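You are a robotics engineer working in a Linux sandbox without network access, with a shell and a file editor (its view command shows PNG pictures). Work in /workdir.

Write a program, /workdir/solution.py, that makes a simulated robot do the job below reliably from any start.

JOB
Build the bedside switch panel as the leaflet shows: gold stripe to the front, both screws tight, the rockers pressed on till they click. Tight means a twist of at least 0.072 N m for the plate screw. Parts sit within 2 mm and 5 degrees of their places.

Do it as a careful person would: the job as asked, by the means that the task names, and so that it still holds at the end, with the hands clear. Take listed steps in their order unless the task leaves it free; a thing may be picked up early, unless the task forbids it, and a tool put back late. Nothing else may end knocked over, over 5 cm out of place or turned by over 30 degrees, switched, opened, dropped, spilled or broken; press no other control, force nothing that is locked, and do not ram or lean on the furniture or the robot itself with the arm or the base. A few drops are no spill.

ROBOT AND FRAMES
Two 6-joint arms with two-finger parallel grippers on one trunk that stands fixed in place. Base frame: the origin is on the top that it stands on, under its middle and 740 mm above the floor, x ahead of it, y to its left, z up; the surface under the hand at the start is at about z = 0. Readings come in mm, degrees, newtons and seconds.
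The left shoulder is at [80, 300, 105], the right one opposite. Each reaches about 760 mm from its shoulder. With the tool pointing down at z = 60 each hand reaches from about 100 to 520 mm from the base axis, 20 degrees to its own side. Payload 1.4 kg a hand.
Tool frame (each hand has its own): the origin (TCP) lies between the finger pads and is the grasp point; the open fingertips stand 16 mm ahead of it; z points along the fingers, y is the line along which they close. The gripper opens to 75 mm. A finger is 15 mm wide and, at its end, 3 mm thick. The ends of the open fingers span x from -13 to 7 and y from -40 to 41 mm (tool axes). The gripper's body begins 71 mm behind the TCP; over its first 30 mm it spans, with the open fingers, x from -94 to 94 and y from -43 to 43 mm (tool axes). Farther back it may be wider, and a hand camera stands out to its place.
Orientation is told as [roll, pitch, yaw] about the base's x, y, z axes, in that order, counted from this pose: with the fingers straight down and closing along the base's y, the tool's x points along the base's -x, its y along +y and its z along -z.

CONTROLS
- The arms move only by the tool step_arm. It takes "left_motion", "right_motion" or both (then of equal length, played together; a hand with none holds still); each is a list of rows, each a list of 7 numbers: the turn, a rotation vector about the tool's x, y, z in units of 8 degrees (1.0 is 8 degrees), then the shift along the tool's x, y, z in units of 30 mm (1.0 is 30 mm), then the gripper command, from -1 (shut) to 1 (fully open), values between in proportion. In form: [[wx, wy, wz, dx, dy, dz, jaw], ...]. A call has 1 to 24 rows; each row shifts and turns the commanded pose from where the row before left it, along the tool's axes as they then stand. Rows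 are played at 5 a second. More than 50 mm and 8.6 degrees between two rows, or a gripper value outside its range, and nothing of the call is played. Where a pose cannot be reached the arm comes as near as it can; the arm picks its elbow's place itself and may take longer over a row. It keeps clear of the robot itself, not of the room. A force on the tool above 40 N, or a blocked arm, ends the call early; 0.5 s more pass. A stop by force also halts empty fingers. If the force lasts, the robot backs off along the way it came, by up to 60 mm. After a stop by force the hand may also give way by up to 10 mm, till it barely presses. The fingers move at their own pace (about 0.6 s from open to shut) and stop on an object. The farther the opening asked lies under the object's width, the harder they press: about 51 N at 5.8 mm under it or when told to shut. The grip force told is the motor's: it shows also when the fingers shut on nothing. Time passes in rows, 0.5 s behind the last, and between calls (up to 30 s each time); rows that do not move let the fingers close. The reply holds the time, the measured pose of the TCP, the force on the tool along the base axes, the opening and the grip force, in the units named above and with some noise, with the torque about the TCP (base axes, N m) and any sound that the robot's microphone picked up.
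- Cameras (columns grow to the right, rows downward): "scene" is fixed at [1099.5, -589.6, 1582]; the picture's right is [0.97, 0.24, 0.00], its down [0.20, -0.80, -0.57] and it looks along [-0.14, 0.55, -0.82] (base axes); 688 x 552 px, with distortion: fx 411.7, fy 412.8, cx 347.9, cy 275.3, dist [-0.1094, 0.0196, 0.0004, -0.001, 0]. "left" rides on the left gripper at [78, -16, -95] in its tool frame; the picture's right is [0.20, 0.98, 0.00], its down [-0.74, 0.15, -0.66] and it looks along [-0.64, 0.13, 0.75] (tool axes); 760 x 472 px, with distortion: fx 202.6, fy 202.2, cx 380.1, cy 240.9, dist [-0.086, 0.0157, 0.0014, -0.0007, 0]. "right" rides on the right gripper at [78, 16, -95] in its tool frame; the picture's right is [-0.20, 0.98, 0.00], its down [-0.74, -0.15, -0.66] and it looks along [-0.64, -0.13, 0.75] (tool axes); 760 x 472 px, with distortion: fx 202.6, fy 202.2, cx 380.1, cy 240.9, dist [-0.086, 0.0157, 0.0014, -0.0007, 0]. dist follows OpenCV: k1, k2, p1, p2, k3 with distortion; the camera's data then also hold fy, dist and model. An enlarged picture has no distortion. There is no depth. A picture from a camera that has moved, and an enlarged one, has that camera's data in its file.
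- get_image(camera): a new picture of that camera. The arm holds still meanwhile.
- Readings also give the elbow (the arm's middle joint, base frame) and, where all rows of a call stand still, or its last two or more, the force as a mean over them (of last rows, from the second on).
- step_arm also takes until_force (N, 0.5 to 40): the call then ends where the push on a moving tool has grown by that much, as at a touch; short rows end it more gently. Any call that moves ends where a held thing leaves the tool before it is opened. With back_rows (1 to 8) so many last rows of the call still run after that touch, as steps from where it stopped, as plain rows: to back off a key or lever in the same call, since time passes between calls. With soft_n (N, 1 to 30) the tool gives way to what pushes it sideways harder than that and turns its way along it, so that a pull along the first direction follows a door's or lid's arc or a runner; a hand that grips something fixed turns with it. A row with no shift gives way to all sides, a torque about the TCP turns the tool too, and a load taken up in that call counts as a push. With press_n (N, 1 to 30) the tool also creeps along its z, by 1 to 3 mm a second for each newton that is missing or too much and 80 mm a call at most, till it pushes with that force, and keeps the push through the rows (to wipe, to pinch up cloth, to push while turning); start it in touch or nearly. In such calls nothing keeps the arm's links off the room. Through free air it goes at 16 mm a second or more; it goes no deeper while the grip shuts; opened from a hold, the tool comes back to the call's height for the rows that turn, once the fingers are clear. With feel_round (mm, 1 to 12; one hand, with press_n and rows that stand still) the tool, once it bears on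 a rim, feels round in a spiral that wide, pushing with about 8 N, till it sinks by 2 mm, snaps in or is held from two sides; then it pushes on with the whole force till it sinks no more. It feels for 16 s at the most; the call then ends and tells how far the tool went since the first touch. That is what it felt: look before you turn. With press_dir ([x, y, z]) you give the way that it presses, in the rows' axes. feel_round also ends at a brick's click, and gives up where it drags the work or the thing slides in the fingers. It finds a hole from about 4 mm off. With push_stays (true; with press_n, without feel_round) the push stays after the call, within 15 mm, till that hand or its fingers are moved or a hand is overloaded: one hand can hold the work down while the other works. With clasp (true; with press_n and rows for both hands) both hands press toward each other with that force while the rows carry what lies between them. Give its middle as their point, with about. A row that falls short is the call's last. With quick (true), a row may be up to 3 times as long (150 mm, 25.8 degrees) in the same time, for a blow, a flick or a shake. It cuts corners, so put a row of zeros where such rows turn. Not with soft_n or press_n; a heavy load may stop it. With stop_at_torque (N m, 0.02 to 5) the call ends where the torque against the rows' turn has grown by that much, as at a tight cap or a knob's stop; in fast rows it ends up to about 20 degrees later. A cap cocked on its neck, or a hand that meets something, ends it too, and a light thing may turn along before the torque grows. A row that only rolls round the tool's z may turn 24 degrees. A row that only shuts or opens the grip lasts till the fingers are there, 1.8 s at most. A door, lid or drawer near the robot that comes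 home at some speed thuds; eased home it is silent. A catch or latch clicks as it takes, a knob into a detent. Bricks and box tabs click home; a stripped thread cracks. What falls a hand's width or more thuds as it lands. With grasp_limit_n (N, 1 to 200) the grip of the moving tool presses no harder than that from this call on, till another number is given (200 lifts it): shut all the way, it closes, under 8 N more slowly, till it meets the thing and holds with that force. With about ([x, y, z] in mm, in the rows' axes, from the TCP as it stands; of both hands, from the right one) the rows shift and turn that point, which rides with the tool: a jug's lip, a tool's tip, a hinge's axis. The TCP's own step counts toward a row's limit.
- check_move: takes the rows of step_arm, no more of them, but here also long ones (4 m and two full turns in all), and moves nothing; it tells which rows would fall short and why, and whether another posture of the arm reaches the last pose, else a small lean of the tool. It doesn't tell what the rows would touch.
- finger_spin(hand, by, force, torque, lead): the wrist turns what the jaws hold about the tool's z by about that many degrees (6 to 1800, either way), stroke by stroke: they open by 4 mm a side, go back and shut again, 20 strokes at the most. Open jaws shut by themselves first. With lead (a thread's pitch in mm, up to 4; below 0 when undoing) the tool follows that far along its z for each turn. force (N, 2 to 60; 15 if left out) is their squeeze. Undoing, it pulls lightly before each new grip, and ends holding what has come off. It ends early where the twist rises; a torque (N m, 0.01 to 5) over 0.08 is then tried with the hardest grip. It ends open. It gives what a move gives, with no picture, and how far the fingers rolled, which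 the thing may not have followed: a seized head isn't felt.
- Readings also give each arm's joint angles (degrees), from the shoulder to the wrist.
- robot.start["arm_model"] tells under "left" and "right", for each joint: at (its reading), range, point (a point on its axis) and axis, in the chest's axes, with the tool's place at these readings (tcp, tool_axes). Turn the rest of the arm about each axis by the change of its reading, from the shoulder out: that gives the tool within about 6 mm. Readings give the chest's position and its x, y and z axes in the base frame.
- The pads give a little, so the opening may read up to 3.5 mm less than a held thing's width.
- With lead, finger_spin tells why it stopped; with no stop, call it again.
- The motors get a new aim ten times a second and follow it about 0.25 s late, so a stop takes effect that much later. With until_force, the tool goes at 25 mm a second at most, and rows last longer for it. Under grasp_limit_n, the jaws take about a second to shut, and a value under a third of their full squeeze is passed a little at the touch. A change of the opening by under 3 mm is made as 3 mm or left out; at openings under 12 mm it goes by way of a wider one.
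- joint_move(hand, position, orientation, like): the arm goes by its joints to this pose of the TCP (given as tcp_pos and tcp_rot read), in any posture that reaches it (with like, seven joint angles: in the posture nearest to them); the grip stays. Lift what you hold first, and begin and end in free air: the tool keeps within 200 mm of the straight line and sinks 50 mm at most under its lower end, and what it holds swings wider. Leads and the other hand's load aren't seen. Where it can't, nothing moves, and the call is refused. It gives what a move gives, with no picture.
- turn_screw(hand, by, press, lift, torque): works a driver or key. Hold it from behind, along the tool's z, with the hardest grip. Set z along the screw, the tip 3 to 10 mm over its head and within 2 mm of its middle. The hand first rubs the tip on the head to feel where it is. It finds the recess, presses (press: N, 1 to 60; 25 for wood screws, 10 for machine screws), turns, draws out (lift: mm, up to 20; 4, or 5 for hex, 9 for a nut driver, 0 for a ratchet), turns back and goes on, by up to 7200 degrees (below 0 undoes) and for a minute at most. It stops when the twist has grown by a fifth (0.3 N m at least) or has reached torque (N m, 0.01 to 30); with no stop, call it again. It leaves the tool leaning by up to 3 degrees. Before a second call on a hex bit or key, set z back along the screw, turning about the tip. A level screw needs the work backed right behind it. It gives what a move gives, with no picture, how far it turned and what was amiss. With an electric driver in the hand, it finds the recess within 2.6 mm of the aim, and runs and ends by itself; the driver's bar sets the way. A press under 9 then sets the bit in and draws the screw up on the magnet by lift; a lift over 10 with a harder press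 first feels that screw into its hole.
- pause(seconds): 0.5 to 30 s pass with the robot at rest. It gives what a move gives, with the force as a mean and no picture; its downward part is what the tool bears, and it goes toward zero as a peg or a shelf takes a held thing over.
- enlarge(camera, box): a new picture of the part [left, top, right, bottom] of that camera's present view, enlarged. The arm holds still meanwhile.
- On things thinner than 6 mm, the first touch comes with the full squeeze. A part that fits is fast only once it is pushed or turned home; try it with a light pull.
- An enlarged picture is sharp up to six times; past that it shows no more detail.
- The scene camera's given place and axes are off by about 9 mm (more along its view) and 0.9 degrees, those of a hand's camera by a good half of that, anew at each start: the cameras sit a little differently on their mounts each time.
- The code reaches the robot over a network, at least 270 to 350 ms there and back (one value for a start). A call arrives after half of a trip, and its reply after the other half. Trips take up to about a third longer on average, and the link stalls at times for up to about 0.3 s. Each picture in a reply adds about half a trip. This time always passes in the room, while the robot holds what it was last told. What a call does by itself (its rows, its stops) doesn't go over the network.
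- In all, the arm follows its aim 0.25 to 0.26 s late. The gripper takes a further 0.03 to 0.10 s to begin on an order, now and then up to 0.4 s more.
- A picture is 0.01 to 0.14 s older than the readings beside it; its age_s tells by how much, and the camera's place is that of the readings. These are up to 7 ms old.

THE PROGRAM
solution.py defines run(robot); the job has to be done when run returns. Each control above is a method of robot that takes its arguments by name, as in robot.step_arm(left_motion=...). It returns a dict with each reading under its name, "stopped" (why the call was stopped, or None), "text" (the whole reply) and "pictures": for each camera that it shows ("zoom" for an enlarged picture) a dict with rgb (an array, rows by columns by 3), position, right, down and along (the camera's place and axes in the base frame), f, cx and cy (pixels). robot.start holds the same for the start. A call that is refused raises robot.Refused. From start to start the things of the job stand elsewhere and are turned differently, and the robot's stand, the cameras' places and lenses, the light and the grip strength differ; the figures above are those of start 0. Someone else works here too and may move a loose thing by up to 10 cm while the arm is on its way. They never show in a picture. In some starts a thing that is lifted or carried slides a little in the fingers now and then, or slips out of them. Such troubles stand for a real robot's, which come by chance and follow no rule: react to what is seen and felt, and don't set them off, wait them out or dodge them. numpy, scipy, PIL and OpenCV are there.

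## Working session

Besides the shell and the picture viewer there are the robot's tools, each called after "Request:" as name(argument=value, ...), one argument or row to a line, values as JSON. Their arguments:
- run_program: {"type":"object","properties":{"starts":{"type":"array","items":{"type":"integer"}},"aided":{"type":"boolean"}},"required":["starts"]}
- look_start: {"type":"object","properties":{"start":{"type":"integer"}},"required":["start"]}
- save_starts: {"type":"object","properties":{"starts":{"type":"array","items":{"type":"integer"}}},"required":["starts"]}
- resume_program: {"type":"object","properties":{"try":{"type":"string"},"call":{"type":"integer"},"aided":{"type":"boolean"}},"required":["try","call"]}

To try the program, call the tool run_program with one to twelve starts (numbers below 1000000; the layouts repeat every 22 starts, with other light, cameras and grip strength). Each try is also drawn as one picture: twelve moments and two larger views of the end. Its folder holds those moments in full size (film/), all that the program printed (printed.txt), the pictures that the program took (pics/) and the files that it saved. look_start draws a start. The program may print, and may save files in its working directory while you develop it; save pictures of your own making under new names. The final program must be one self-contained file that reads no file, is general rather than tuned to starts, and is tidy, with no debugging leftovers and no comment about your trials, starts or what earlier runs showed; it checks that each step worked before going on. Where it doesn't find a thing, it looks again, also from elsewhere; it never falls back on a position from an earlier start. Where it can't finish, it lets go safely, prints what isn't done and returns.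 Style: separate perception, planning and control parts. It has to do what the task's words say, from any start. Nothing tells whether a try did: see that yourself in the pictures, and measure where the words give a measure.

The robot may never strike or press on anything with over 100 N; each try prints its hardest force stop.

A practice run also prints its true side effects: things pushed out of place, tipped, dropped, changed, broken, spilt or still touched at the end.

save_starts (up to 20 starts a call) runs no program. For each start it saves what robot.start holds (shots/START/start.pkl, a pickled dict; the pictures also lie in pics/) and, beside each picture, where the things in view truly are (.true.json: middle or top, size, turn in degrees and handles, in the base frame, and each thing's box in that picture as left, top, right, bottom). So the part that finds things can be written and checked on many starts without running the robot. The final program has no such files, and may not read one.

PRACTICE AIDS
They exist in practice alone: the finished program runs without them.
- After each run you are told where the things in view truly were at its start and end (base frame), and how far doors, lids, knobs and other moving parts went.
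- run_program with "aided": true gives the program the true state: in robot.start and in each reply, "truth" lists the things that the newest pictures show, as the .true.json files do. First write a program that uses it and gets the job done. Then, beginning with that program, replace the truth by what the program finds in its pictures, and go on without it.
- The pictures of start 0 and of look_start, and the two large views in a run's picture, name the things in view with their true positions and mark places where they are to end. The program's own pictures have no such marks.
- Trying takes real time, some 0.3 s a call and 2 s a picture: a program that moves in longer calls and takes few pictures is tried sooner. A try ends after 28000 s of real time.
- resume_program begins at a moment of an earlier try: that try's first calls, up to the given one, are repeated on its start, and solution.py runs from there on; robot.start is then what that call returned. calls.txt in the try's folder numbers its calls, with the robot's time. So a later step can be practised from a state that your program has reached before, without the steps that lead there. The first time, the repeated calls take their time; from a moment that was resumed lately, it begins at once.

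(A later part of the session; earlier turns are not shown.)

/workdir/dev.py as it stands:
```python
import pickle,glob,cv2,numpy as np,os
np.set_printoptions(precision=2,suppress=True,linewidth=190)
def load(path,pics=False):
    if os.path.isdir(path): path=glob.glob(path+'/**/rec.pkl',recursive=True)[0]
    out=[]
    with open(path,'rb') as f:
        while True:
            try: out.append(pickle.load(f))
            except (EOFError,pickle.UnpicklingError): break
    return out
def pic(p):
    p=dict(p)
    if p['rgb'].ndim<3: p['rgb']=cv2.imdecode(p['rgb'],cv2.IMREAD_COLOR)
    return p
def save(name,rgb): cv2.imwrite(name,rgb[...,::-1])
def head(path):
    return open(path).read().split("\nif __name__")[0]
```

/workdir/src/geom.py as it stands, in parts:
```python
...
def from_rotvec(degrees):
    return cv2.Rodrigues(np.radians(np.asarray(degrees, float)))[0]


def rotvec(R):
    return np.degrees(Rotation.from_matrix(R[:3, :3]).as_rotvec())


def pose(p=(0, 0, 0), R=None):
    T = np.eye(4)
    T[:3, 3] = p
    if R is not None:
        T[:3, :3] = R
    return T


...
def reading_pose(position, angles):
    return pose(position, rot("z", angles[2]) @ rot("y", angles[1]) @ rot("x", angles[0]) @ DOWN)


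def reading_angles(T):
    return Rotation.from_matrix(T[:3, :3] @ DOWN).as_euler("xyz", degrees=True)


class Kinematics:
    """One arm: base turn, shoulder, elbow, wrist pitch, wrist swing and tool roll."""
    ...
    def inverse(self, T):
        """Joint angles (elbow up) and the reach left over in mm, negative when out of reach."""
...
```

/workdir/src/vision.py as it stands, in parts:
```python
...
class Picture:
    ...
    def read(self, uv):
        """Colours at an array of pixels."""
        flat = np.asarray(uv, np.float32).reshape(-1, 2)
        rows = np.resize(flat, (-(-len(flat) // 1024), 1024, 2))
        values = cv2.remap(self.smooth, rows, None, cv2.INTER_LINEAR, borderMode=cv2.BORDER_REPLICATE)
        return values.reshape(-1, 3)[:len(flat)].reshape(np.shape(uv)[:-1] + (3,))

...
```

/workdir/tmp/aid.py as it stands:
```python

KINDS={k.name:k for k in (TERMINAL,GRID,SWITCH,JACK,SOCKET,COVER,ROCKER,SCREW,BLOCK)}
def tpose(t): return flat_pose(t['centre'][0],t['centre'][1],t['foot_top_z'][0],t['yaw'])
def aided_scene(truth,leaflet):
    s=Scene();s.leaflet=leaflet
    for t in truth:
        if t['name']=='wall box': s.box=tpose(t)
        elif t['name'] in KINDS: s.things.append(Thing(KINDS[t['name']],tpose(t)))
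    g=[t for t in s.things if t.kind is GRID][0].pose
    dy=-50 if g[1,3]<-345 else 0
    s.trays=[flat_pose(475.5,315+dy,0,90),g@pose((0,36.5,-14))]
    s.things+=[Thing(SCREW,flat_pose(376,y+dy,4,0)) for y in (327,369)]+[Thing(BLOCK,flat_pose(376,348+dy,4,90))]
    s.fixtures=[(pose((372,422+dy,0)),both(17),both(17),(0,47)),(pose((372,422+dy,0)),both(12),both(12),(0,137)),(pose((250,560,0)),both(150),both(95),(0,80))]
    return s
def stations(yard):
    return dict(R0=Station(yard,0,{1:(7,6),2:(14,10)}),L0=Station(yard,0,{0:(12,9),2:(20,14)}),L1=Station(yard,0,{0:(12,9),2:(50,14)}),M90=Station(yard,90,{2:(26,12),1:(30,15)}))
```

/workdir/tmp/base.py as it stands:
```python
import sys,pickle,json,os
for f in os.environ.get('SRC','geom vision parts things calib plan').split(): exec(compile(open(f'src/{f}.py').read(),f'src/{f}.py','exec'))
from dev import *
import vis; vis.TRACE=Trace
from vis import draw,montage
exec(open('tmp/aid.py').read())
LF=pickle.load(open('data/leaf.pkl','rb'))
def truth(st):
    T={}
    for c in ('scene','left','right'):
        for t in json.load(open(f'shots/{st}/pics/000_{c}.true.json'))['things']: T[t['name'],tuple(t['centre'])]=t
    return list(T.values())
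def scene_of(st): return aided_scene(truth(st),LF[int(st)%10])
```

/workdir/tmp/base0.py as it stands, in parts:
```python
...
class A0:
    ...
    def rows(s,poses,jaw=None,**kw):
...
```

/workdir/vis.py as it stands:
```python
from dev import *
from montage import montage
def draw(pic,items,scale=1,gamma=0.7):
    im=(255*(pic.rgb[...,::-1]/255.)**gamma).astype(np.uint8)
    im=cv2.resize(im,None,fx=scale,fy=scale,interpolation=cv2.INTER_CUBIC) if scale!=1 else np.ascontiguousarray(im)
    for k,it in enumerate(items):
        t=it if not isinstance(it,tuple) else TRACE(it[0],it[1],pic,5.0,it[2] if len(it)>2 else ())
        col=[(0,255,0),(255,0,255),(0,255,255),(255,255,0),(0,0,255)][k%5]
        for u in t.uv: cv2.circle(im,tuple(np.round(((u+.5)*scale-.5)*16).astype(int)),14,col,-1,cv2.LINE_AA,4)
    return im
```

```bash
cd /workdir; sed -n 95,180p src/geom.py; sed -n 1,165p src/calib.py
```

```text
def blend(A, B, t):
    """The pose at fraction t of the straight way from A to B."""
    turn = rotvec(A[:3, :3].T @ B[:3, :3])
    return pose(A[:3, 3] + t * (B[:3, 3] - A[:3, 3]), A[:3, :3] @ from_rotvec(t * turn))


def spread(a, b, step):
    count = int(np.ceil(np.linalg.norm(np.subtract(b, a)) / step)) + 1
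    return np.linspace(a, b, max(count, 2))


def reading_pose(position, angles):
    return pose(position, rot("z", angles[2]) @ rot("y", angles[1]) @ rot("x", angles[0]) @ DOWN)


def reading_angles(T):
    return Rotation.from_matrix(T[:3, :3] @ DOWN).as_euler("xyz", degrees=True)


class Kinematics:
    """One arm: base turn, shoulder, elbow, wrist pitch, wrist swing and tool roll."""

    LOW = np.array([-148.0, -88.0, 2.0, -88.0, 2.0, -118.0])
    HIGH = np.array([173.0, 118.0, 175.0, 88.0, 178.0, 118.0])
    MASSES = np.array([0.0, 1.5, 1.0, 0.35, 0.0, 0.7])
    SHOULDER = (20.0, 105.0)
    UPPER, FORE, WRIST, HAND, OFFSET = 264.0, (245.0, 60.0), 74.0, 166.3, 44.0

    def __init__(self, side):
        self.sign = 1.0 if side == "left" else -1.0
        self.base = np.array([60.0, 300.0 * self.sign, 0.0])

    def frames(self, q):
        """Point and axis of each joint, and the tool's pose."""
        s = self.sign
        R1 = rot("z", -s * q[0])
        R2 = R1 @ rot("y", q[1])
        R3 = R2 @ rot("y", q[2] - 90)
        R4 = R3 @ rot("y", q[3] - 90)
        R5 = R4 @ rot("x", s * (q[4] - 90))
        R6 = R5 @ rot("z", s * q[5])
        p2 = self.base + R1 @ [self.SHOULDER[0], 0, self.SHOULDER[1]]
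        p3 = p2 + R2[:, 2] * self.UPPER
        p4 = p3 + R3 @ [self.FORE[0], 0, self.FORE[1]]
        p5 = p4 - R4[:, 2] * self.WRIST
        tcp = p5 + R6 @ [-self.OFFSET, 0, -self.HAND]
        points = np.array([self.base, p2, p3, p4, p5, p5])
        axes = np.array([-s * R1[:, 2], R1[:, 1], R1[:, 1], R1[:, 1], s * R4[:, 0], s * R5[:, 2]])
        return points, axes, pose(tcp, R6 @ DOWN)

    def forward(self, q):
        return self.frames(q)[2]

    def gravity(self, q):
        """Rough torque of the links' weight on each joint, in N m."""
        points, axes, tool = self.frames(q)
        centres = np.array([points[1], (points[1] + 2 * points[2]) / 3, (points[2] + 2 * points[3]) / 3,
                            points[4], points[4], apply(tool, (-38, 0, -100))])
        pulls = np.cumsum((self.MASSES[:, None] * centres)[::-1], 0)[::-1] - np.cumsum(self.MASSES[::-1])[::-1, None] * points
        return dot(np.cross(pulls, (0, 0, -0.00981)), axes)

    def inverse(self, T):
        """Joint angles (elbow up) and the reach left over in mm, negative when out of reach."""
        s = self.sign
        x, z = T[:3, 0], T[:3, 2]
        p5 = T[:3, 3] - self.OFFSET * x - self.HAND * z - self.base
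        heading = np.arctan2(p5[1], p5[0])
        out = np.array([np.cos(heading), np.sin(heading), 0.0])
        side = np.array([-out[1], out[0], 0.0])
        lean = np.arctan2(z @ out, -z[2])
        swing = np.arcsin(np.clip(z @ side, -1, 1))
        axis5 = np.cos(lean) * out + [0, 0, np.sin(lean)]
        roll = np.arctan2(np.cross(axis5, -x) @ -z, axis5 @ -x)
        r = p5 @ out - self.WRIST * np.sin(lean) - self.SHOULDER[0]
        h = p5[2] + self.WRIST * np.cos(lean) - self.SHOULDER[1]
        fore, span = np.hypot(*self.FORE), np.hypot(r, h)
        bend = np.arccos(np.clip((span ** 2 - self.UPPER ** 2 - fore ** 2) / (2 * self.UPPER * fore), -1, 1))
        q2 = np.arctan2(r, h) - np.arctan2(fore * np.sin(bend), self.UPPER + fore * np.cos(bend))
        q3 = bend + np.arctan2(self.FORE[1], self.FORE[0])
        q = np.degrees([-s * heading, q2, q3, np.pi - lean - q2 - q3, np.pi / 2 + s * swing, s * roll])
        return q, self.UPPER + fore - span

    def margin(self, T):
        """Room left at this pose, in degrees, to the nearest joint limit or the stretched elbow."""
        q, spare = self.inverse(T)
        return min((q - self.LOW).min(), (self.HIGH - q).min(), (spare - 8.0) * 0.7)


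class Calibration:
    """What one arm's readings leave out: joint offsets, give and play, the seat of the base and of the camera."""

    # Rows: offsets (deg), give (deg per N m), play with the motor's push, play with gravity, base, camera.
    MEAN = np.array([[0, 0, 0, 0, 0, 0], [0, 0.05, 0.04, 0.35, 0.3, 0.02], [-0.18, -0.06, -0.01, -0.03, -0.07, -0.07],
                     [0, 0, 0, 0.15, 0.12, 0.08], [0, 0, -1, 0, -0.8, 0], [0, 0, 0, 0, 0, 0]], float)
    SPREAD = np.array([[0.5, 0.6, 0.6, 3.0, 1.5, 2.0], [0.01, 0.02, 0.03, 0.12, 0.15, 0.1], [0.03] * 6,
                       [0.01, 0.01, 0.01, 0.15, 0.06, 0.05], [12, 5, 4, 0.2, 0.35, 0.05], [4, 4, 4, 0.6, 0.6, 0.6]])
    JITTER = np.array([0.07, 0.03, 0.03, 0.07, 0.05, 0.05])

    def __init__(self, kinematics, mount):
        self.kinematics, self.mount = kinematics, mount
        self.values = self.MEAN.copy()
        self.covariance = np.diag(self.SPREAD.ravel() ** 2)

    def terms(self, q, lag):
        load = self.kinematics.gravity(q)
        return np.array([np.ones(6), load, np.tanh(lag / 0.2), np.tanh(load / 0.05)])

    def error(self, q, lag):
        """True joint angles less the read ones; lag is how far the command leads each joint."""
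        return (self.terms(q, lag) * self.values[:4]).sum(0)

    @property
    def seat(self):
        foot = pose(self.kinematics.base)
        return foot @ from_twist(self.values[4]) @ inv(foot)

    @property
    def lens(self):
        """The camera's pose in the tool's frame."""
        return self.mount @ from_twist(self.values[5])

    def tool(self, q, lag=np.zeros(6)):
        return self.seat @ self.kinematics.forward(q + self.error(q, lag))

    def joints(self, T):
        """The joint readings that put the tool truly at T."""
        q = self.kinematics.inverse(inv(self.seat) @ T)[0]
        return q - self.error(q - self.values[0], np.zeros(6))

    def slopes(self, q, lag, point):
        """How a point that rides with the camera moves and turns with each of the 36 values."""
        terms, seat = self.terms(q, lag), self.seat
        pivots, axes, tool = self.kinematics.frames(q + (terms * self.values[:4]).sum(0))
        camera = seat @ tool @ self.lens
        joints = turning(apply(seat, pivots), axes @ seat[:3, :3].T, point)
        return np.hstack([joints * t for t in terms] + [moving(pose(self.kinematics.base), point), moving(camera, point)])

    def doubt(self, q, lag, point):
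        """Covariance of the pose of a thing at this point, as the camera would see it."""
        J = self.slopes(q, lag, point)
        return J @ self.covariance @ J.T + (J[:, :6] * self.JITTER ** 2) @ J[:, :6].T


def turning(pivots, axes, point):
    """Shift and turn (6 x n) at a point for one degree about each axis."""
    return np.hstack([np.cross(axes, point - pivots) * np.pi / 180, axes]).T


def moving(T, point):
    """Shift and turn (6 x 6) at a point for a millimetre along, and a degree about, each axis of T."""
    return np.hstack([np.vstack([T[:3, :3], np.zeros((3, 3))]), turning(T[:3, 3], T[:3, :3].T, point)])


class Survey:
    """Adjusts an arm's calibration, and the places of the things it has seen, to all of its sightings."""

    FLOOR = np.diag([0.2, 0.2, 0.2, 0.06, 0.06, 0.04]) ** 2
    LEVEL = np.array([300.0, 300.0, 0.15, 0.05, 0.05, 100.0])

    def __init__(self, calibration):
        self.calibration = calibration
        self.places, self.firsts, self.sightings, self.grips = {}, {}, [], []

    def add(self, key, level, shot, fit):
        """A thing that lies flat at this level, and has not moved since it got this key, was fitted in a shot."""
        if key not in self.places:
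            self.places[key] = self.firsts[key] = flat_pose(*fit.pose[:2, 3], level, yaw_of(fit.pose))
        self.sightings.append((key, shot.q, shot.lag, inv(shot.camera) @ fit.pose, fit.covariance))

    def forget(self, key):
        self.sightings = [sighting for sighting in self.sightings if sighting[0] != key]
        del self.places[key]

    def add_fingers(self, lens, fit):
        """The fingers were fitted in the tool's frame, with the camera taken to sit at `lens`."""
        self.grips.append((inv(lens) @ fit.pose, fit.covariance + np.diag([0.3, 0.15, 0.3, 0.15, 0.3, 0.2]) ** 2))

    def adjust(self, rounds=3):
        c, keys = self.calibration, list(self.places)
        size = 36 + 6 * len(keys)
        for _ in range(rounds):
            weights = np.r_[c.SPREAD.ravel(), np.tile(self.LEVEL, len(keys))] ** -2.0
            away = np.concatenate([(c.values - c.MEAN).ravel()] + [difference(self.places[k], self.firsts[k]) for k in keys])
            normal, pull = np.diag(weights), -weights * away
            for columns, J, misfit, covariance in self.equations(keys):
                W = np.linalg.inv(covariance)
                W /= max(1.0, np.sqrt(misfit @ W @ misfit / 16.0))
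                normal[np.ix_(columns, columns)] += J.T @ W @ J
                pull[columns] -= J.T @ W @ misfit
            covariance = np.linalg.solve(normal, np.eye(size))
            step = covariance @ pull
            c.values, c.covariance = c.values + step[:36].reshape(6, 6), covariance[:36, :36]
            for i, key in enumerate(keys):
                self.places[key] = nudged(self.places[key], step[36 + 6 * i:42 + 6 * i])

    def equations(self, keys):
        c = self.calibration
        home = np.array([0.0, 25.0, 76.0, 79.0, 90.0, 0.0])
        at = c.tool(home)[:3, 3]
        yield np.arange(30), c.slopes(home, np.zeros(6), at)[:3, :30], at - c.kinematics.forward(home)[:3, 3], 9.0 * np.eye(3)
        for seen, covariance in self.grips:
            yield np.arange(30, 36), moving(c.lens, np.zeros(3)), twist(c.lens @ seen), covariance
        for key, q, lag, seen, covariance in self.sightings:
            T = c.tool(q, lag) @ c.lens @ seen
            J = c.slopes(q, lag, T[:3, 3])
            columns = np.r_[:36, 36 + 6 * keys.index(key) + np.arange(6)]
            noise = 2 * covariance + self.FLOOR + (J[:, :6] * c.JITTER ** 2) @ J[:, :6].T
            yield columns, np.hstack([J, -np.eye(6)]), difference(T, self.places[key]), noise


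def spot(calibration, shot, shape, guess, shift, turn, others=()):
    """Fit a thing that lies flat within about `shift` mm and `turn` degrees of the guess."""
    doubt = calibration.doubt(shot.q, shot.lag, guess[:3, 3]) + np.diag([shift, shift, 0.5, 0.1, 0.1, turn]) ** 2
    reach = np.sqrt(np.diag(doubt)) * 1.4
    pic = shot.pictures[0]
    step = max(1.0, reach[0] / 9, 2.0 * np.linalg.norm(guess[:3, 3] - pic.pose[:3, 3]) / pic.focal[0])
    swing = min(2.5, np.degrees(step / min(np.abs(shape.corners[:, :2]).max(), 100)))
    offsets = lattice(x=(reach[0], step), y=(reach[1], step), z=(reach[2] - step / 2, 1.3 * step), yaw=(reach[5] - swing / 2, swing))
    return locate(shape, guess, shot.pictures, offsets, step, doubt, others)


def spot_held(shot, shape, tool, held, shift):
    """Fit a thing between the fingers, where it may have slid by about `shift` mm or swung round the pads."""
    shape, frame = Shape().add(shape, held), np.kron(np.eye(2), tool[:3, :3])

    def fitted(swing, rock):
        offsets = lattice(x=(shift, 1), y=(shift, 1), z=(shift, 1), pitch=(swing - 1, 2.5)) @ frame.T
        doubt = np.array([shift, 0.7 * shift, shift, rock, swing, rock])
        return locate(shape, tool, shot.pictures, offsets, 1.0, frame @ np.diag(doubt ** 2) @ frame.T)

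    fit = fitted(max(1.5 * shift, 3.0), 1.5)
    if np.ptp(shape.corners, axis=0).max() < 100:
        firm = fitted(0.04, 0.04)
        if abs(twist(inv(tool) @ fit.pose)[4]) < 2.5 and firm.support > fit.support - 0.1 or firm.support > fit.support:
            fit = firm
    fit.pose = fit.pose @ held
    return fit


def spot_seated(calibration, shot, shape, rest, seat):
    """Fit a thing that was let go at its seat; `rest` is what stands round it, in the seat's frame.
    Returns the fit, with its pose in that frame, and the seat's pose."""
    seat = spot(calibration, shot, rest, seat, 1.5, 1.0, [(shape, seat)]).pose
    doubt, others = [0.6, 0.6, 5.0, 0.7, 0.7, 0.5], [(rest, seat)]
    home = refine(shape, seat, shot.pictures, [0.6, 0.6, 0.5, 0.3, 0.3, 0.5], others, reach=1)
    high = locate(shape, shifted(seat, 7 * Z), shot.pictures, lattice(x=(1, 1), y=(1, 1), z=(6, 1)), 1.0, doubt, others)
    fit = high if high.support > home.support + 0.06 else home
    fit.pose = inv(seat) @ fit.pose
    return fit, seat
```

View /workdir/tmp/m1.png

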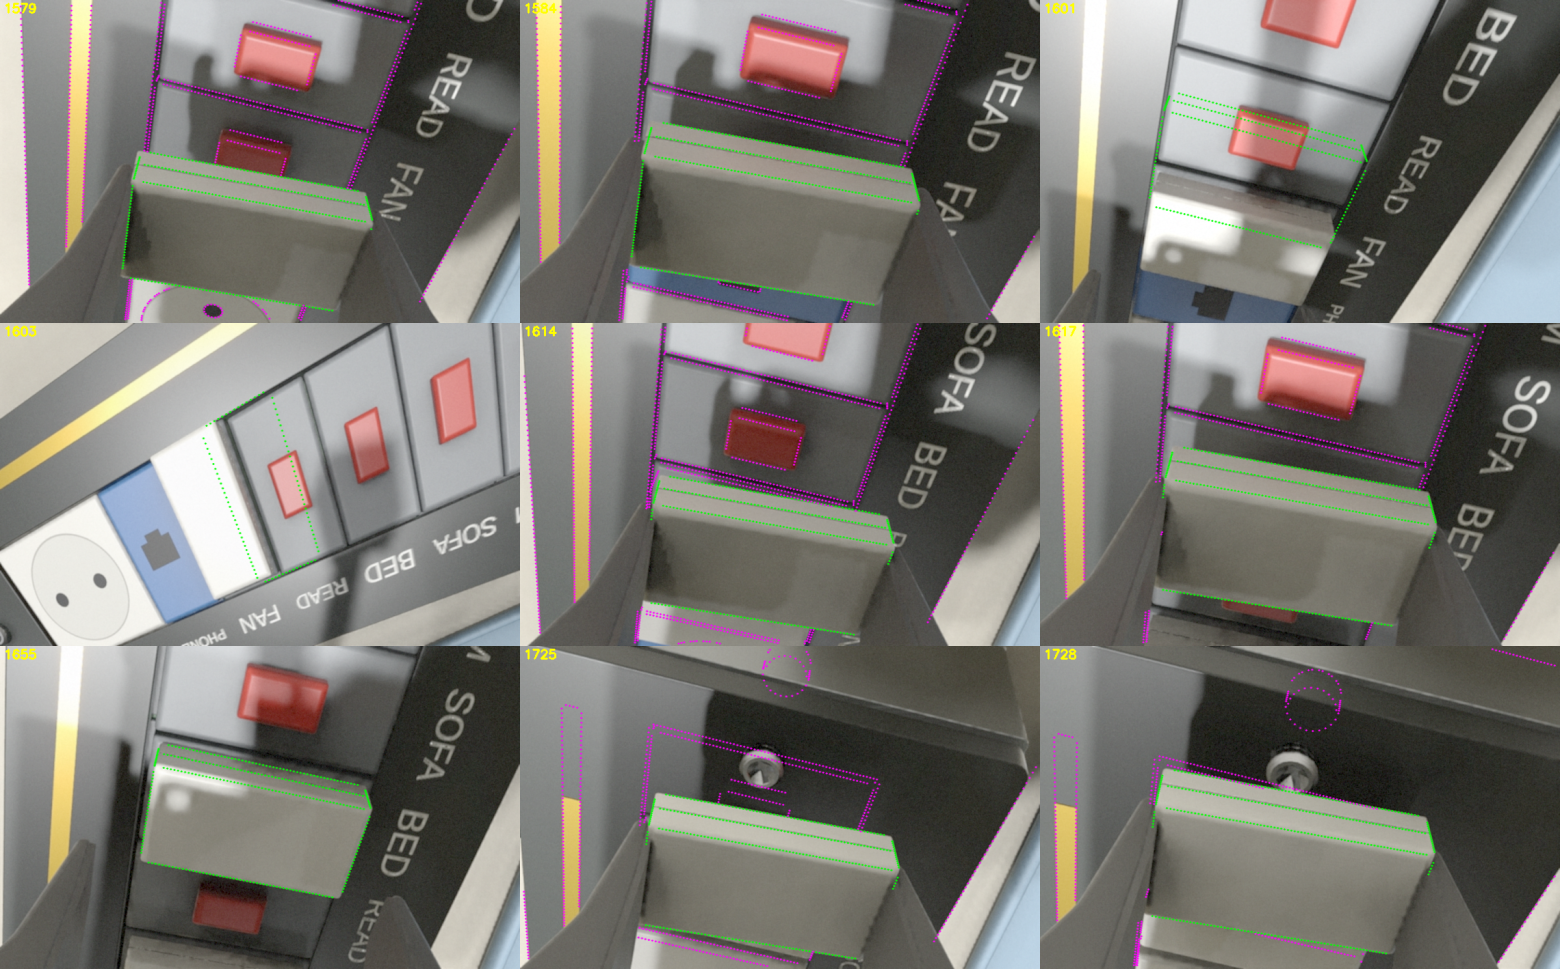

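```bash
cd /workdir; cat > tmp/y5.py <<'E'
import sys,os,glob,collections
os.environ['SRC']='geom vision parts things calib plan plan2 plan3'
exec(open('tmp/base.py').read())
K=Kinematics('left');cmd=None
for n,name,kw,r,w in load('runs/'+sys.argv[1]):
    if name=='joint_move' and kw['hand']=='left': cmd=reading_pose(kw['position'],kw['orientation'])
    if name=='step_arm' and 'left_motion' in kw and cmd is not None:
        for row in kw['left_motion']:
            cmd=cmd@pose(np.array(row[3:6])*30,from_rotvec(np.array(row[:3])*8))
            if int(sys.argv[2])<=n<=int(sys.argv[3]): print('   ',cmd[:3,3].round(1),reading_angles(cmd).round(1),K.inverse(cmd)[0].round(1),K.inverse(cmd)[1].round(1))
        if int(sys.argv[2])<=n<=int(sys.argv[3]): print(n,r['left_tcp_pos'],r['left_tcp_rot'],r['left_joint angles'])
    if name=='note:held' and int(sys.argv[2])-5<=n<=int(sys.argv[3]): print('tool',kw['tool'][:3,3].round(1),reading_angles(kw['tool']).round(1),'held',rotvec(kw['fit'][:3,:3]).round(1))
E
./py tmp/y5.py 035_start47 1587 1588
```

```text
tool [435.6  97.2  85.4] [-6.1 -3.6 -7.7] held [-5.6 -7.2 -7.1]
    [442.5  78.9  72.8] [-10.3  -8.2  -5.9] [25.5 38.1 65.4 65.3 83.1 19.6] 51.5
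    [446.6  72.   75.7] [-11.7  -9.4  -5.7] [25.8 38.  65.1 64.  82.3 20. ] 50.9
    [446.6  72.   75.7] [-11.7  -9.4  -5.7] [25.8 38.  65.1 64.  82.3 20. ] 50.9
    [445.1  74.2  65.3] [-10.8  -8.3  -5.8] [25.8 39.  65.7 63.8 82.7 19.9] 52.1
    [441.6  81.4  63.1] [-9.2 -7.2 -6. ] [25.5 39.1 65.9 65.1 83.7 19.5] 52.6
    [438.4  87.9  65.4] [-8.  -6.6 -6.1] [25.3 38.7 65.9 66.5 84.5 19.1] 52.6
1587 [437.6, 88.1, 81.9] [-9.0, -7.8, -5.9] [25.1, 36.8, 0.0, 65.4, 67.5, 84.0, 19.1]
    [439.5  87.6  69. ] [-8.  -6.5 -6.1] [25.3 39.1 64.4 67.8 84.6 19.1] 49.5
    [439.   86.   69.6] [-7.3 -6.1 -6.5] [25.7 39.9 62.9 69.  85.1 19.1] 46.8
    [439.3  85.   70.4] [-7.1 -5.5 -5.4] [25.7 40.7 61.5 70.2 85.2 20.3] 44.1
    [439.6  84.7  70.3] [-6.8 -5.  -5.4] [25.8 41.5 60.1 71.3 85.4 20.4] 41.6
    [439.9  84.3  70.1] [-6.4 -4.5 -5.5] [25.9 42.4 58.7 72.4 85.6 20.4] 39.2
    [440.1  84.1  69.9] [-6.1 -4.  -5.5] [26.  43.2 57.3 73.6 85.7 20.5] 36.8
    [440.2  83.8  69.7] [-5.7 -3.6 -5.5] [26.  44.1 55.9 74.7 85.9 20.6] 34.5
    [440.4  83.5  69.5] [-5.4 -3.1 -5.5] [26.1 44.9 54.5 75.8 86.  20.6] 32.3
    [440.4  83.3  69.2] [-5.  -2.6 -5.5] [26.2 45.8 53.1 76.9 86.2 20.7] 30.1
    [440.4  83.1  69. ] [-4.7 -2.1 -5.5] [26.3 46.6 51.7 78.  86.4 20.8] 28.0
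    [440.3  83.   68.7] [-4.3 -1.6 -5.5] [26.3 47.5 50.3 79.2 86.5 20.9] 26.0
    [440.2  82.8  68.4] [-4.  -1.1 -5.5] [26.4 48.3 48.9 80.3 86.7 20.9] 24.1
    [440.   82.7  68.1] [-3.6 -0.6 -5.5] [26.5 49.2 47.5 81.4 86.9 21. ] 22.2
    [439.8  82.7  67.8] [-3.3 -0.2 -5.5] [26.6 50.  46.1 82.5 87.  21.1] 20.4
    [439.5  82.6  67.4] [-2.9  0.3 -5.5] [26.7 50.9 44.7 83.6 87.2 21.1] 18.7
    [439.1  82.6  67. ] [-2.5  0.8 -5.5] [26.7 51.8 43.3 84.8 87.3 21.2] 17.1
    [438.9  82.6  66.8] [-2.3  1.1 -5.5] [26.8 52.3 42.4 85.5 87.5 21.3] 16.0
    [438.9  82.6  66.8] [-2.3  1.1 -5.5] [26.8 52.3 42.4 85.5 87.5 21.3] 16.0
1588 [454.6, 76.0, 79.0] [-5.6, -4.3, -5.9] [26.3, 49.6, 0.0, 43.9, 80.5, 86.2, 20.3]
```

```bash
cd /workdir; cat > tmp/y6.py <<'E'
import sys,os,glob,collections
os.environ['SRC']='geom vision parts things calib plan plan2 plan3'
exec(open('tmp/base.py').read())
out={}
for run in sorted(glob.glob('runs/03[45]_start*')):
    K={s:Kinematics(s) for s in('left','right')};cmd={};rows={s:[] for s in K}
    for n,name,kw,r,w in load(run):
        if n==0: am=r['arm_model']
        if name=='joint_move': cmd={kw['hand']:reading_pose(kw['position'],kw['orientation'])}
        for s in K:
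            if name=='step_arm' and s+'_motion' in kw and s in cmd:
                for row in kw[s+'_motion']: cmd[s]=cmd[s]@pose(np.array(row[3:6])*30,from_rotvec(np.array(row[:3])*8))
                if r.get('stopped') or 'out of reach' in r['text']:
                    cmd[s]=reading_pose(r[s+'_tcp_pos'],r[s+'_tcp_rot']);continue
                q=np.delete(r[s+'_joint angles'],2);rows[s].append((n,*q,*K[s].inverse(cmd[s])[0]))
    out[run]={s:np.array(v) for s,v in rows.items()}
    for s,v in out[run].items():
        if len(v):
            i=np.argsort(-v[:,4])[:4];print(run[9:],s,' '.join(f'{v[k,0]:.0f}:{v[k,4]:.1f}/{v[k,10]:.1f}' for k in i),'| maxcmd',' '.join(f'{v[k,0]:.0f}:{v[k,4]:.1f}/{v[k,10]:.1f}' for k in np.argsort(-v[:,10])[:3]))
print([j['range'] for j in am['left']['joints']] if 'joints' in am['left'] else am['left'])
pickle.dump(out,open('data/q35.pkl','wb'))
E
./py tmp/y6.py
```

```text
start19 left 321:85.2/85.7 326:85.1/86.1 319:81.6/82.4 323:80.7/79.9 | maxcmd 326:85.1/86.1 321:85.2/85.7 319:81.6/82.4
start19 right 149:82.7/83.8 71:82.5/83.7 160:82.1/86.3 151:81.8/81.3 | maxcmd 160:82.1/86.3 149:82.7/83.8 71:82.5/83.7
start2 left 368:84.2/85.2 332:82.1/83.6 472:80.0/80.9 2:79.6/80.3 | maxcmd 368:84.2/85.2 332:82.1/83.6 472:80.0/80.9
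start2 right 115:85.5/86.4 104:84.7/85.9 106:83.5/83.0 108:83.4/84.6 | maxcmd 115:85.5/86.4 104:84.7/85.9 108:83.4/84.6
start44 left 291:86.3/86.5 300:86.2/86.5 956:85.5/86.4 315:85.3/86.4 | maxcmd 291:86.3/86.5 300:86.2/86.5 315:85.3/86.4
start44 right 15:79.2/78.0 34:79.2/80.2 89:78.9/79.3 87:78.5/79.5 | maxcmd 34:79.2/80.2 87:78.5/79.5 89:78.9/79.3
start45 left 1193:85.4/86.2 374:84.2/84.0 1349:84.0/84.1 1378:82.8/83.4 | maxcmd 1193:85.4/86.2 1349:84.0/84.1 374:84.2/84.0
start45 right 124:85.3/85.8 115:85.1/85.3 117:84.0/82.5 113:83.6/83.8 | maxcmd 124:85.3/85.8 115:85.1/85.3 113:83.6/83.8
start47 left 2091:84.1/86.6 2790:83.6/83.1 2791:83.6/86.5 2715:83.5/83.0 | maxcmd 2091:84.1/86.6 2791:83.6/86.5 1588:80.5/85.5
start47 right 62:85.8/86.3 107:85.2/86.4 118:84.4/86.0 111:83.5/84.4 | maxcmd 107:85.2/86.4 62:85.8/86.3 118:84.4/86.0
start48 left 1060:86.7/86.7 1059:86.7/87.0 1068:86.5/87.0 1061:86.3/83.5 | maxcmd 1059:86.7/87.0 1068:86.5/87.0 1060:86.7/86.7
start48 right 101:80.7/81.0 103:79.8/78.3 132:79.1/79.6 105:79.1/79.8 | maxcmd 101:80.7/81.0 105:79.1/79.8 139:78.6/79.7
start49 left 1341:85.5/86.2 1288:85.4/86.2 951:84.3/84.7 942:83.9/84.6 | maxcmd 1341:85.5/86.2 1288:85.4/86.2 951:84.3/84.7
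start49 right 76:83.9/85.0 132:81.8/82.6 121:81.3/81.8 123:80.1/78.7 | maxcmd 76:83.9/85.0 132:81.8/82.6 121:81.3/81.8
start50 left 2:78.6/78.7 7:78.4/78.9 11:75.8/76.8 6:72.6/73.5 | maxcmd 7:78.4/78.9 2:78.6/78.7 11:75.8/76.8
start51 left 313:85.0/86.1 636:81.2/82.5 310:80.6/81.2 311:80.6/80.7 | maxcmd 313:85.0/86.1 636:81.2/82.5 310:80.6/81.2
start51 right 112:86.5/86.6 99:84.8/85.7 101:83.7/83.1 105:83.6/84.6 | maxcmd 112:86.5/86.6 99:84.8/85.7 105:83.6/84.6
start53 left 637:86.6/87.0 509:86.6/87.0 613:86.5/87.0 639:86.5/87.0 | maxcmd 509:86.6/87.0 505:86.4/87.0 525:86.1/87.0
start53 right 94:82.8/83.4 84:82.7/83.1 87:82.5/82.7 128:81.2/81.3 | maxcmd 94:82.8/83.4 84:82.7/83.1 87:82.5/82.7
start55 left 2387:83.1/84.2 321:82.6/83.3 266:82.2/82.8 360:81.9/82.0 | maxcmd 2387:83.1/84.2 321:82.6/83.3 266:82.2/82.8
start55 right 95:84.8/85.7 84:84.6/84.8 88:82.6/83.5 86:82.4/81.9 | maxcmd 95:84.8/85.7 84:84.6/84.8 88:82.6/83.5
start61 left 846:84.5/85.2 841:83.8/84.5 300:82.8/83.3 996:82.7/83.9 | maxcmd 846:84.5/85.2 841:83.8/84.5 996:82.7/83.9
start61 right 111:84.8/85.5 100:84.8/85.1 102:83.0/81.7 104:82.7/83.2 | maxcmd 111:84.8/85.5 100:84.8/85.1 104:82.7/83.2
start63 left 309:86.0/85.1 1072:86.0/86.3 1047:85.7/86.5 1125:85.2/85.9 | maxcmd 1047:85.7/86.5 1072:86.0/86.3 1125:85.2/85.9
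start63 right 77:83.0/84.2 136:82.9/83.8 144:82.7/83.0 151:82.7/85.2 | maxcmd 151:82.7/85.2 77:83.0/84.2 136:82.9/83.8
{'at': [-36.71, 5.82, 0.01, 100.03, 74.32, 90.06, -35.64], 'range': [[-148.0, 173.0], [-88.0, 118.0], [0.0, 0.0], [2.0, 175.0], [-88.0, 88.0], [2.0, 178.0], [-118.0, 118.0]], 'point': [[60.0, 300.0, -40.9], [76.0, 311.9, 0.0], [76.0, 311.9, 0.0], [97.5, 327.9, 262.7], [299.6, 478.6, 253.5], [331.1, 502.1, 179.4], [299.3, 478.5, 144.2]], 'axis': [[0.0, 0.0, -1.0], [-0.5977, 0.8017, 0.0], [0.0, 0.0, 0.0], [-0.5977, 0.8017, 0.0], [-0.5977, 0.8017, 0.0], [0.8017, 0.5977, -0.0029], [0.003, 0.0008, 1.0]], 'slides': [False, False, False, False, False, False, False], 'tcp': [254.9, 477.5, 13.3], 'tool_axes': [[-0.9998, -0.0187, 0.003], [-0.0187, 0.9998, -0.0008], [-0.003, -0.0008, -1.0]]}
```

```bash
cd /workdir; cat > tmp/y7.py <<'E'
from dev import *
D=pickle.load(open('data/q35.pkl','rb'))
v=D['runs/035_start47']['left']
for r in v[(v[:,10]>81.5)][:28]: print(int(r[0]),r[1:7].round(1),(r[7:]-r[1:7]).round(1))
print()
for run in D:
    for s,v in D[run].items():
        if len(v):
            for r in v[(v[:,10]>78)&(v[:,10]-v[:,4]>2.2)][:4]: print(run[9:],s,int(r[0]),r[1:7].round(1),(r[7:]-r[1:7]).round(1))
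E
./py tmp/y7.py
```

```text
153 [26.2 50.2 43.  80.3 89.4 28.9] [ 0.5  1.5 -0.9  2.4  0.9 -0.8]
163 [ 3.6 55.6 37.2 77.9 84.6 96.3] [-0.4  0.7 -0.1  4.7  0.8  0.9]
165 [ 3.6 56.3 37.3 77.7 84.2 94.4] [-0.4  1.2 -0.2  4.  -0.7 -1. ]
167 [ 3.4 56.5 36.4 77.3 84.5 94.2] [-0.4  1.   0.5  4.4 -1.  -0.7]
169 [ 3.7 54.7 37.3 78.1 84.7 94.2] [ 0.2 -0.7 -0.4  3.6  0.6 -0.7]
173 [ 2.7 54.3 49.  73.1 82.4 94. ] [  0.2   4.2 -14.4   8.9   0.2   0.1]
185 [ 3.5 55.1 36.6 77.9 84.7 93.5] [-0.3  1.1 -0.2  6.   0.5 -0.6]
262 [  0.4  55.1  37.7  78.3  99.8 -89.1] [-0.4  1.4 -0.6  4.3  0.8 -0.8]
272 [  0.4  57.   37.3  77.6  99.5 -89.1] [ 0.2  0.9 -0.1  4.5 -0.7 -0.5]
283 [  0.3  56.   37.8  77.9  99.2 -88.6] [ 0.2  1.1 -0.3  4.8 -0.6  0.5]
433 [ 14.7  50.3  38.8  79.   78.7 104.5] [-0.2  1.6 -1.1  5.5 -0.9  0.1]
1035 [11.4 26.8 67.8 80.7 75.7 91.1] [ 0.3  1.4 -1.2  0.9 -0.9  0.5]
1588 [26.3 49.6 43.9 80.5 86.2 20.3] [ 0.5  2.7 -1.5  5.   1.3  1. ]
1600 [25.9 50.6 39.1 79.5 86.7 20.3] [-0.1  1.9 -1.9  5.9  0.1 -0. ]
1654 [28.7 39.8 54.6 82.6 87.  22.1] [-0.   1.3 -1.2  1.2 -0.7  0.1]
1985 [29.6 33.8 71.6 82.4 84.2 22.5] [-0.   0.1  0.2 -0.5  0.2  0. ]
2000 [29.6 33.9 71.4 82.4 84.3 22.3] [ 0.1  0.2  0.  -0.4  0.1 -0. ]
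2015 [29.8 34.2 71.  82.6 84.3 22.4] [-0.   0.1  0.2 -0.5  0.1 -0. ]
2030 [30.  34.3 70.9 82.6 84.3 22.5] [-0.1  0.1  0.1 -0.4  0.2  0.1]
2075 [30.  34.  71.5 82.7 84.2 22.3] [ 0.1  0.1  0.  -0.4  0.2  0. ]
2090 [30.2 34.  71.2 82.1 84.1 22.4] [-0.1  0.1  0.2 -0.4  0.1  0.1]
2091 [30.2 33.7 67.6 84.1 84.1 22.4] [-0.1 -1.7 -1.1  2.5  0.1  0.1]
2683 [28.6 36.9 65.7 83.2 84.4 23.5] [ 0.3  3.5 -0.4 -0.7  0.6  0.7]
2685 [28.4 36.8 65.3 83.5 84.4 23.5] [ 0.1  0.1  0.1 -0.4  0.2  0. ]
2698 [28.5 37.  65.6 83.2 84.4 23.7] [ 0.4  3.4 -0.2 -0.8  0.7  0.5]
2700 [28.5 36.8 65.3 83.5 84.3 23.7] [ 0.   0.1  0.1 -0.5  0.1  0. ]
2703 [32.  32.5 69.2 80.7 91.  28.3] [ 0.4  1.4 -1.3  1.1  0.8 -0.7]
2705 [31.8 32.4 68.8 81.1 91.2 28.6] [-0.2 -1.8 -1.   0.8  0.6  0.7]

start19 left 438 [ 36.9  29.1  86.1  69.8  99.7 114.5] [ 1.1 -1.6  0.4  8.8 -2.2 -1.8]
start19 right 160 [23.6 52.3 39.2 82.1 87.9 26.3] [-0.3  1.6 -1.2  4.2 -0.1 -0. ]
start44 left 382 [ 37.2  30.6  83.   76.5 101.4 109.3] [ 1.3 -1.5  1.5  4.1 -6.7  1.5]
start44 left 384 [ 37.4  30.9  82.5  74.2  99.  109.7] [-1.8  0.8  0.1  7.1  6.7  1. ]
start47 left 153 [26.2 50.2 43.  80.3 89.4 28.9] [ 0.5  1.5 -0.9  2.4  0.9 -0.8]
start47 left 163 [ 3.6 55.6 37.2 77.9 84.6 96.3] [-0.4  0.7 -0.1  4.7  0.8  0.9]
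start47 left 165 [ 3.6 56.3 37.3 77.7 84.2 94.4] [-0.4  1.2 -0.2  4.  -0.7 -1. ]
start47 left 167 [ 3.4 56.5 36.4 77.3 84.5 94.2] [-0.4  1.   0.5  4.4 -1.  -0.7]
start48 left 470 [ 36.6  24.3  93.4  66.3  98.9 112.7] [ 1.7 -1.3  0.7 11.9 -3.5 -1.9]
start53 right 90 [26.9 46.3 59.3 75.9 89.4 52.1] [-1.   1.7 -1.4  2.7  4.1 -4.8]
start53 right 91 [19.4 45.9 59.7 75.3 90.4 12. ] [-2.  -1.5  1.4  3.2  7.1 -4.9]
start63 right 151 [24.5 50.  41.5 82.7 88.9 25.5] [ 0.   0.9  0.   2.5 -0.1 -0.1]
```

```bash
cd /workdir; cat > tmp/y8.py <<'E'
import sys,os,glob,collections
os.environ['SRC']='geom vision parts things calib plan plan2 plan3'
exec(open('tmp/base.py').read())
D=pickle.load(open('data/q35.pkl','rb'))
for run,L in pickle.load(open('data/notes35.pkl','rb')):
    rows=[]
    for n,name,kw in L:
        if 'tool' in kw and name!='held':
            s='left' if kw['tool'][1,3]>-20 else 'right';v=D[run][s]
            if not len(v): continue
            k=np.searchsorted(v[:,0],n)-1
            if n-v[k,0]>2: continue
            q=Kinematics(s).inverse(kw['tool'])[0];rows.append((q[3],n,s[0],v[k,4],v[k,10]-v[k,4],v[k,3],q[2]))
    rows.sort(reverse=True)
    print(run[9:],' '.join(f'{n}{s}:{a:.0f}({b:.0f}{c:+.1f};{d:.0f}/{e:.0f})' for a,n,s,b,c,d,e in rows[:5]))
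E
./py tmp/y8.py
```

```text
start19 161r:92(82+4.2;39/25) 150r:90(83+1.1;43/32) 155r:88(80-1.0;45/36) 322l:84(85+0.5;38/39) 320l:81(82+0.8;58/59)
start2 116r:83(86+0.9;52/54) 105r:83(85+1.2;52/54) 369l:82(84+1.0;49/52) 333l:80(82+1.5;58/61) 110r:80(82-0.8;55/57)
start44 957l:80(86+0.9;58/64) 986l:80(85+0.6;64/69) 292l:80(86+0.2;47/54) 316l:79(85+1.1;57/64) 90r:79(79+0.4;62/62)
start45 375l:88(84-0.2;40/35) 1350l:86(84+0.1;61/58) 1099l:84(81+0.7;50/47) 399l:84(80+0.1;38/34) 1032l:83(80+0.6;49/45)
start47 434l:95(79+5.5;39/14) 1601l:95(80+5.9;39/17) 263l:94(78+4.3;38/14) 164l:94(78+4.7;37/14) 273l:93(78+4.5;37/14)
start48 1069l:89(86+0.5;42/40) 1039l:88(86+1.1;40/38) 347l:87(85+1.0;48/46) 1003l:87(85+1.3;50/48) 1149l:87(85+0.7;54/52)
start49 1289l:85(85+0.8;60/61) 133r:85(82+0.8;51/47) 122r:84(81+0.5;52/48) 943l:83(84+0.7;43/45) 976l:83(83+0.6;56/56)
start50 
start51 113r:85(86+0.1;46/48) 314l:85(85+1.1;45/44) 100r:84(85+0.9;48/49) 107r:80(82-0.9;52/53) 455l:80(80+0.8;71/71)
start53 504l:85(86+0.6;65/67) 620l:84(86-0.9;68/69) 511l:84(85-0.7;68/70) 569l:84(85-0.4;69/70) 646l:84(85-0.5;69/70)
start55 267l:81(82+0.6;58/60) 96r:80(85+0.9;55/60) 361l:80(82+0.1;38/41) 337l:80(82-0.1;46/48) 85r:80(85+0.2;56/62)
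start61 842l:86(84+0.7;56/54) 301l:86(83+0.5;42/39) 303l:85(81-0.4;44/38) 112r:84(85+0.7;47/48) 101r:84(85+0.3;47/47)
start63 152r:91(83+2.5;42/30) 137r:90(83+0.9;44/34) 146r:87(80-0.9;46/37) 1073l:85(86+0.3;40/41) 1048l:85(86+0.8;50/50)
```

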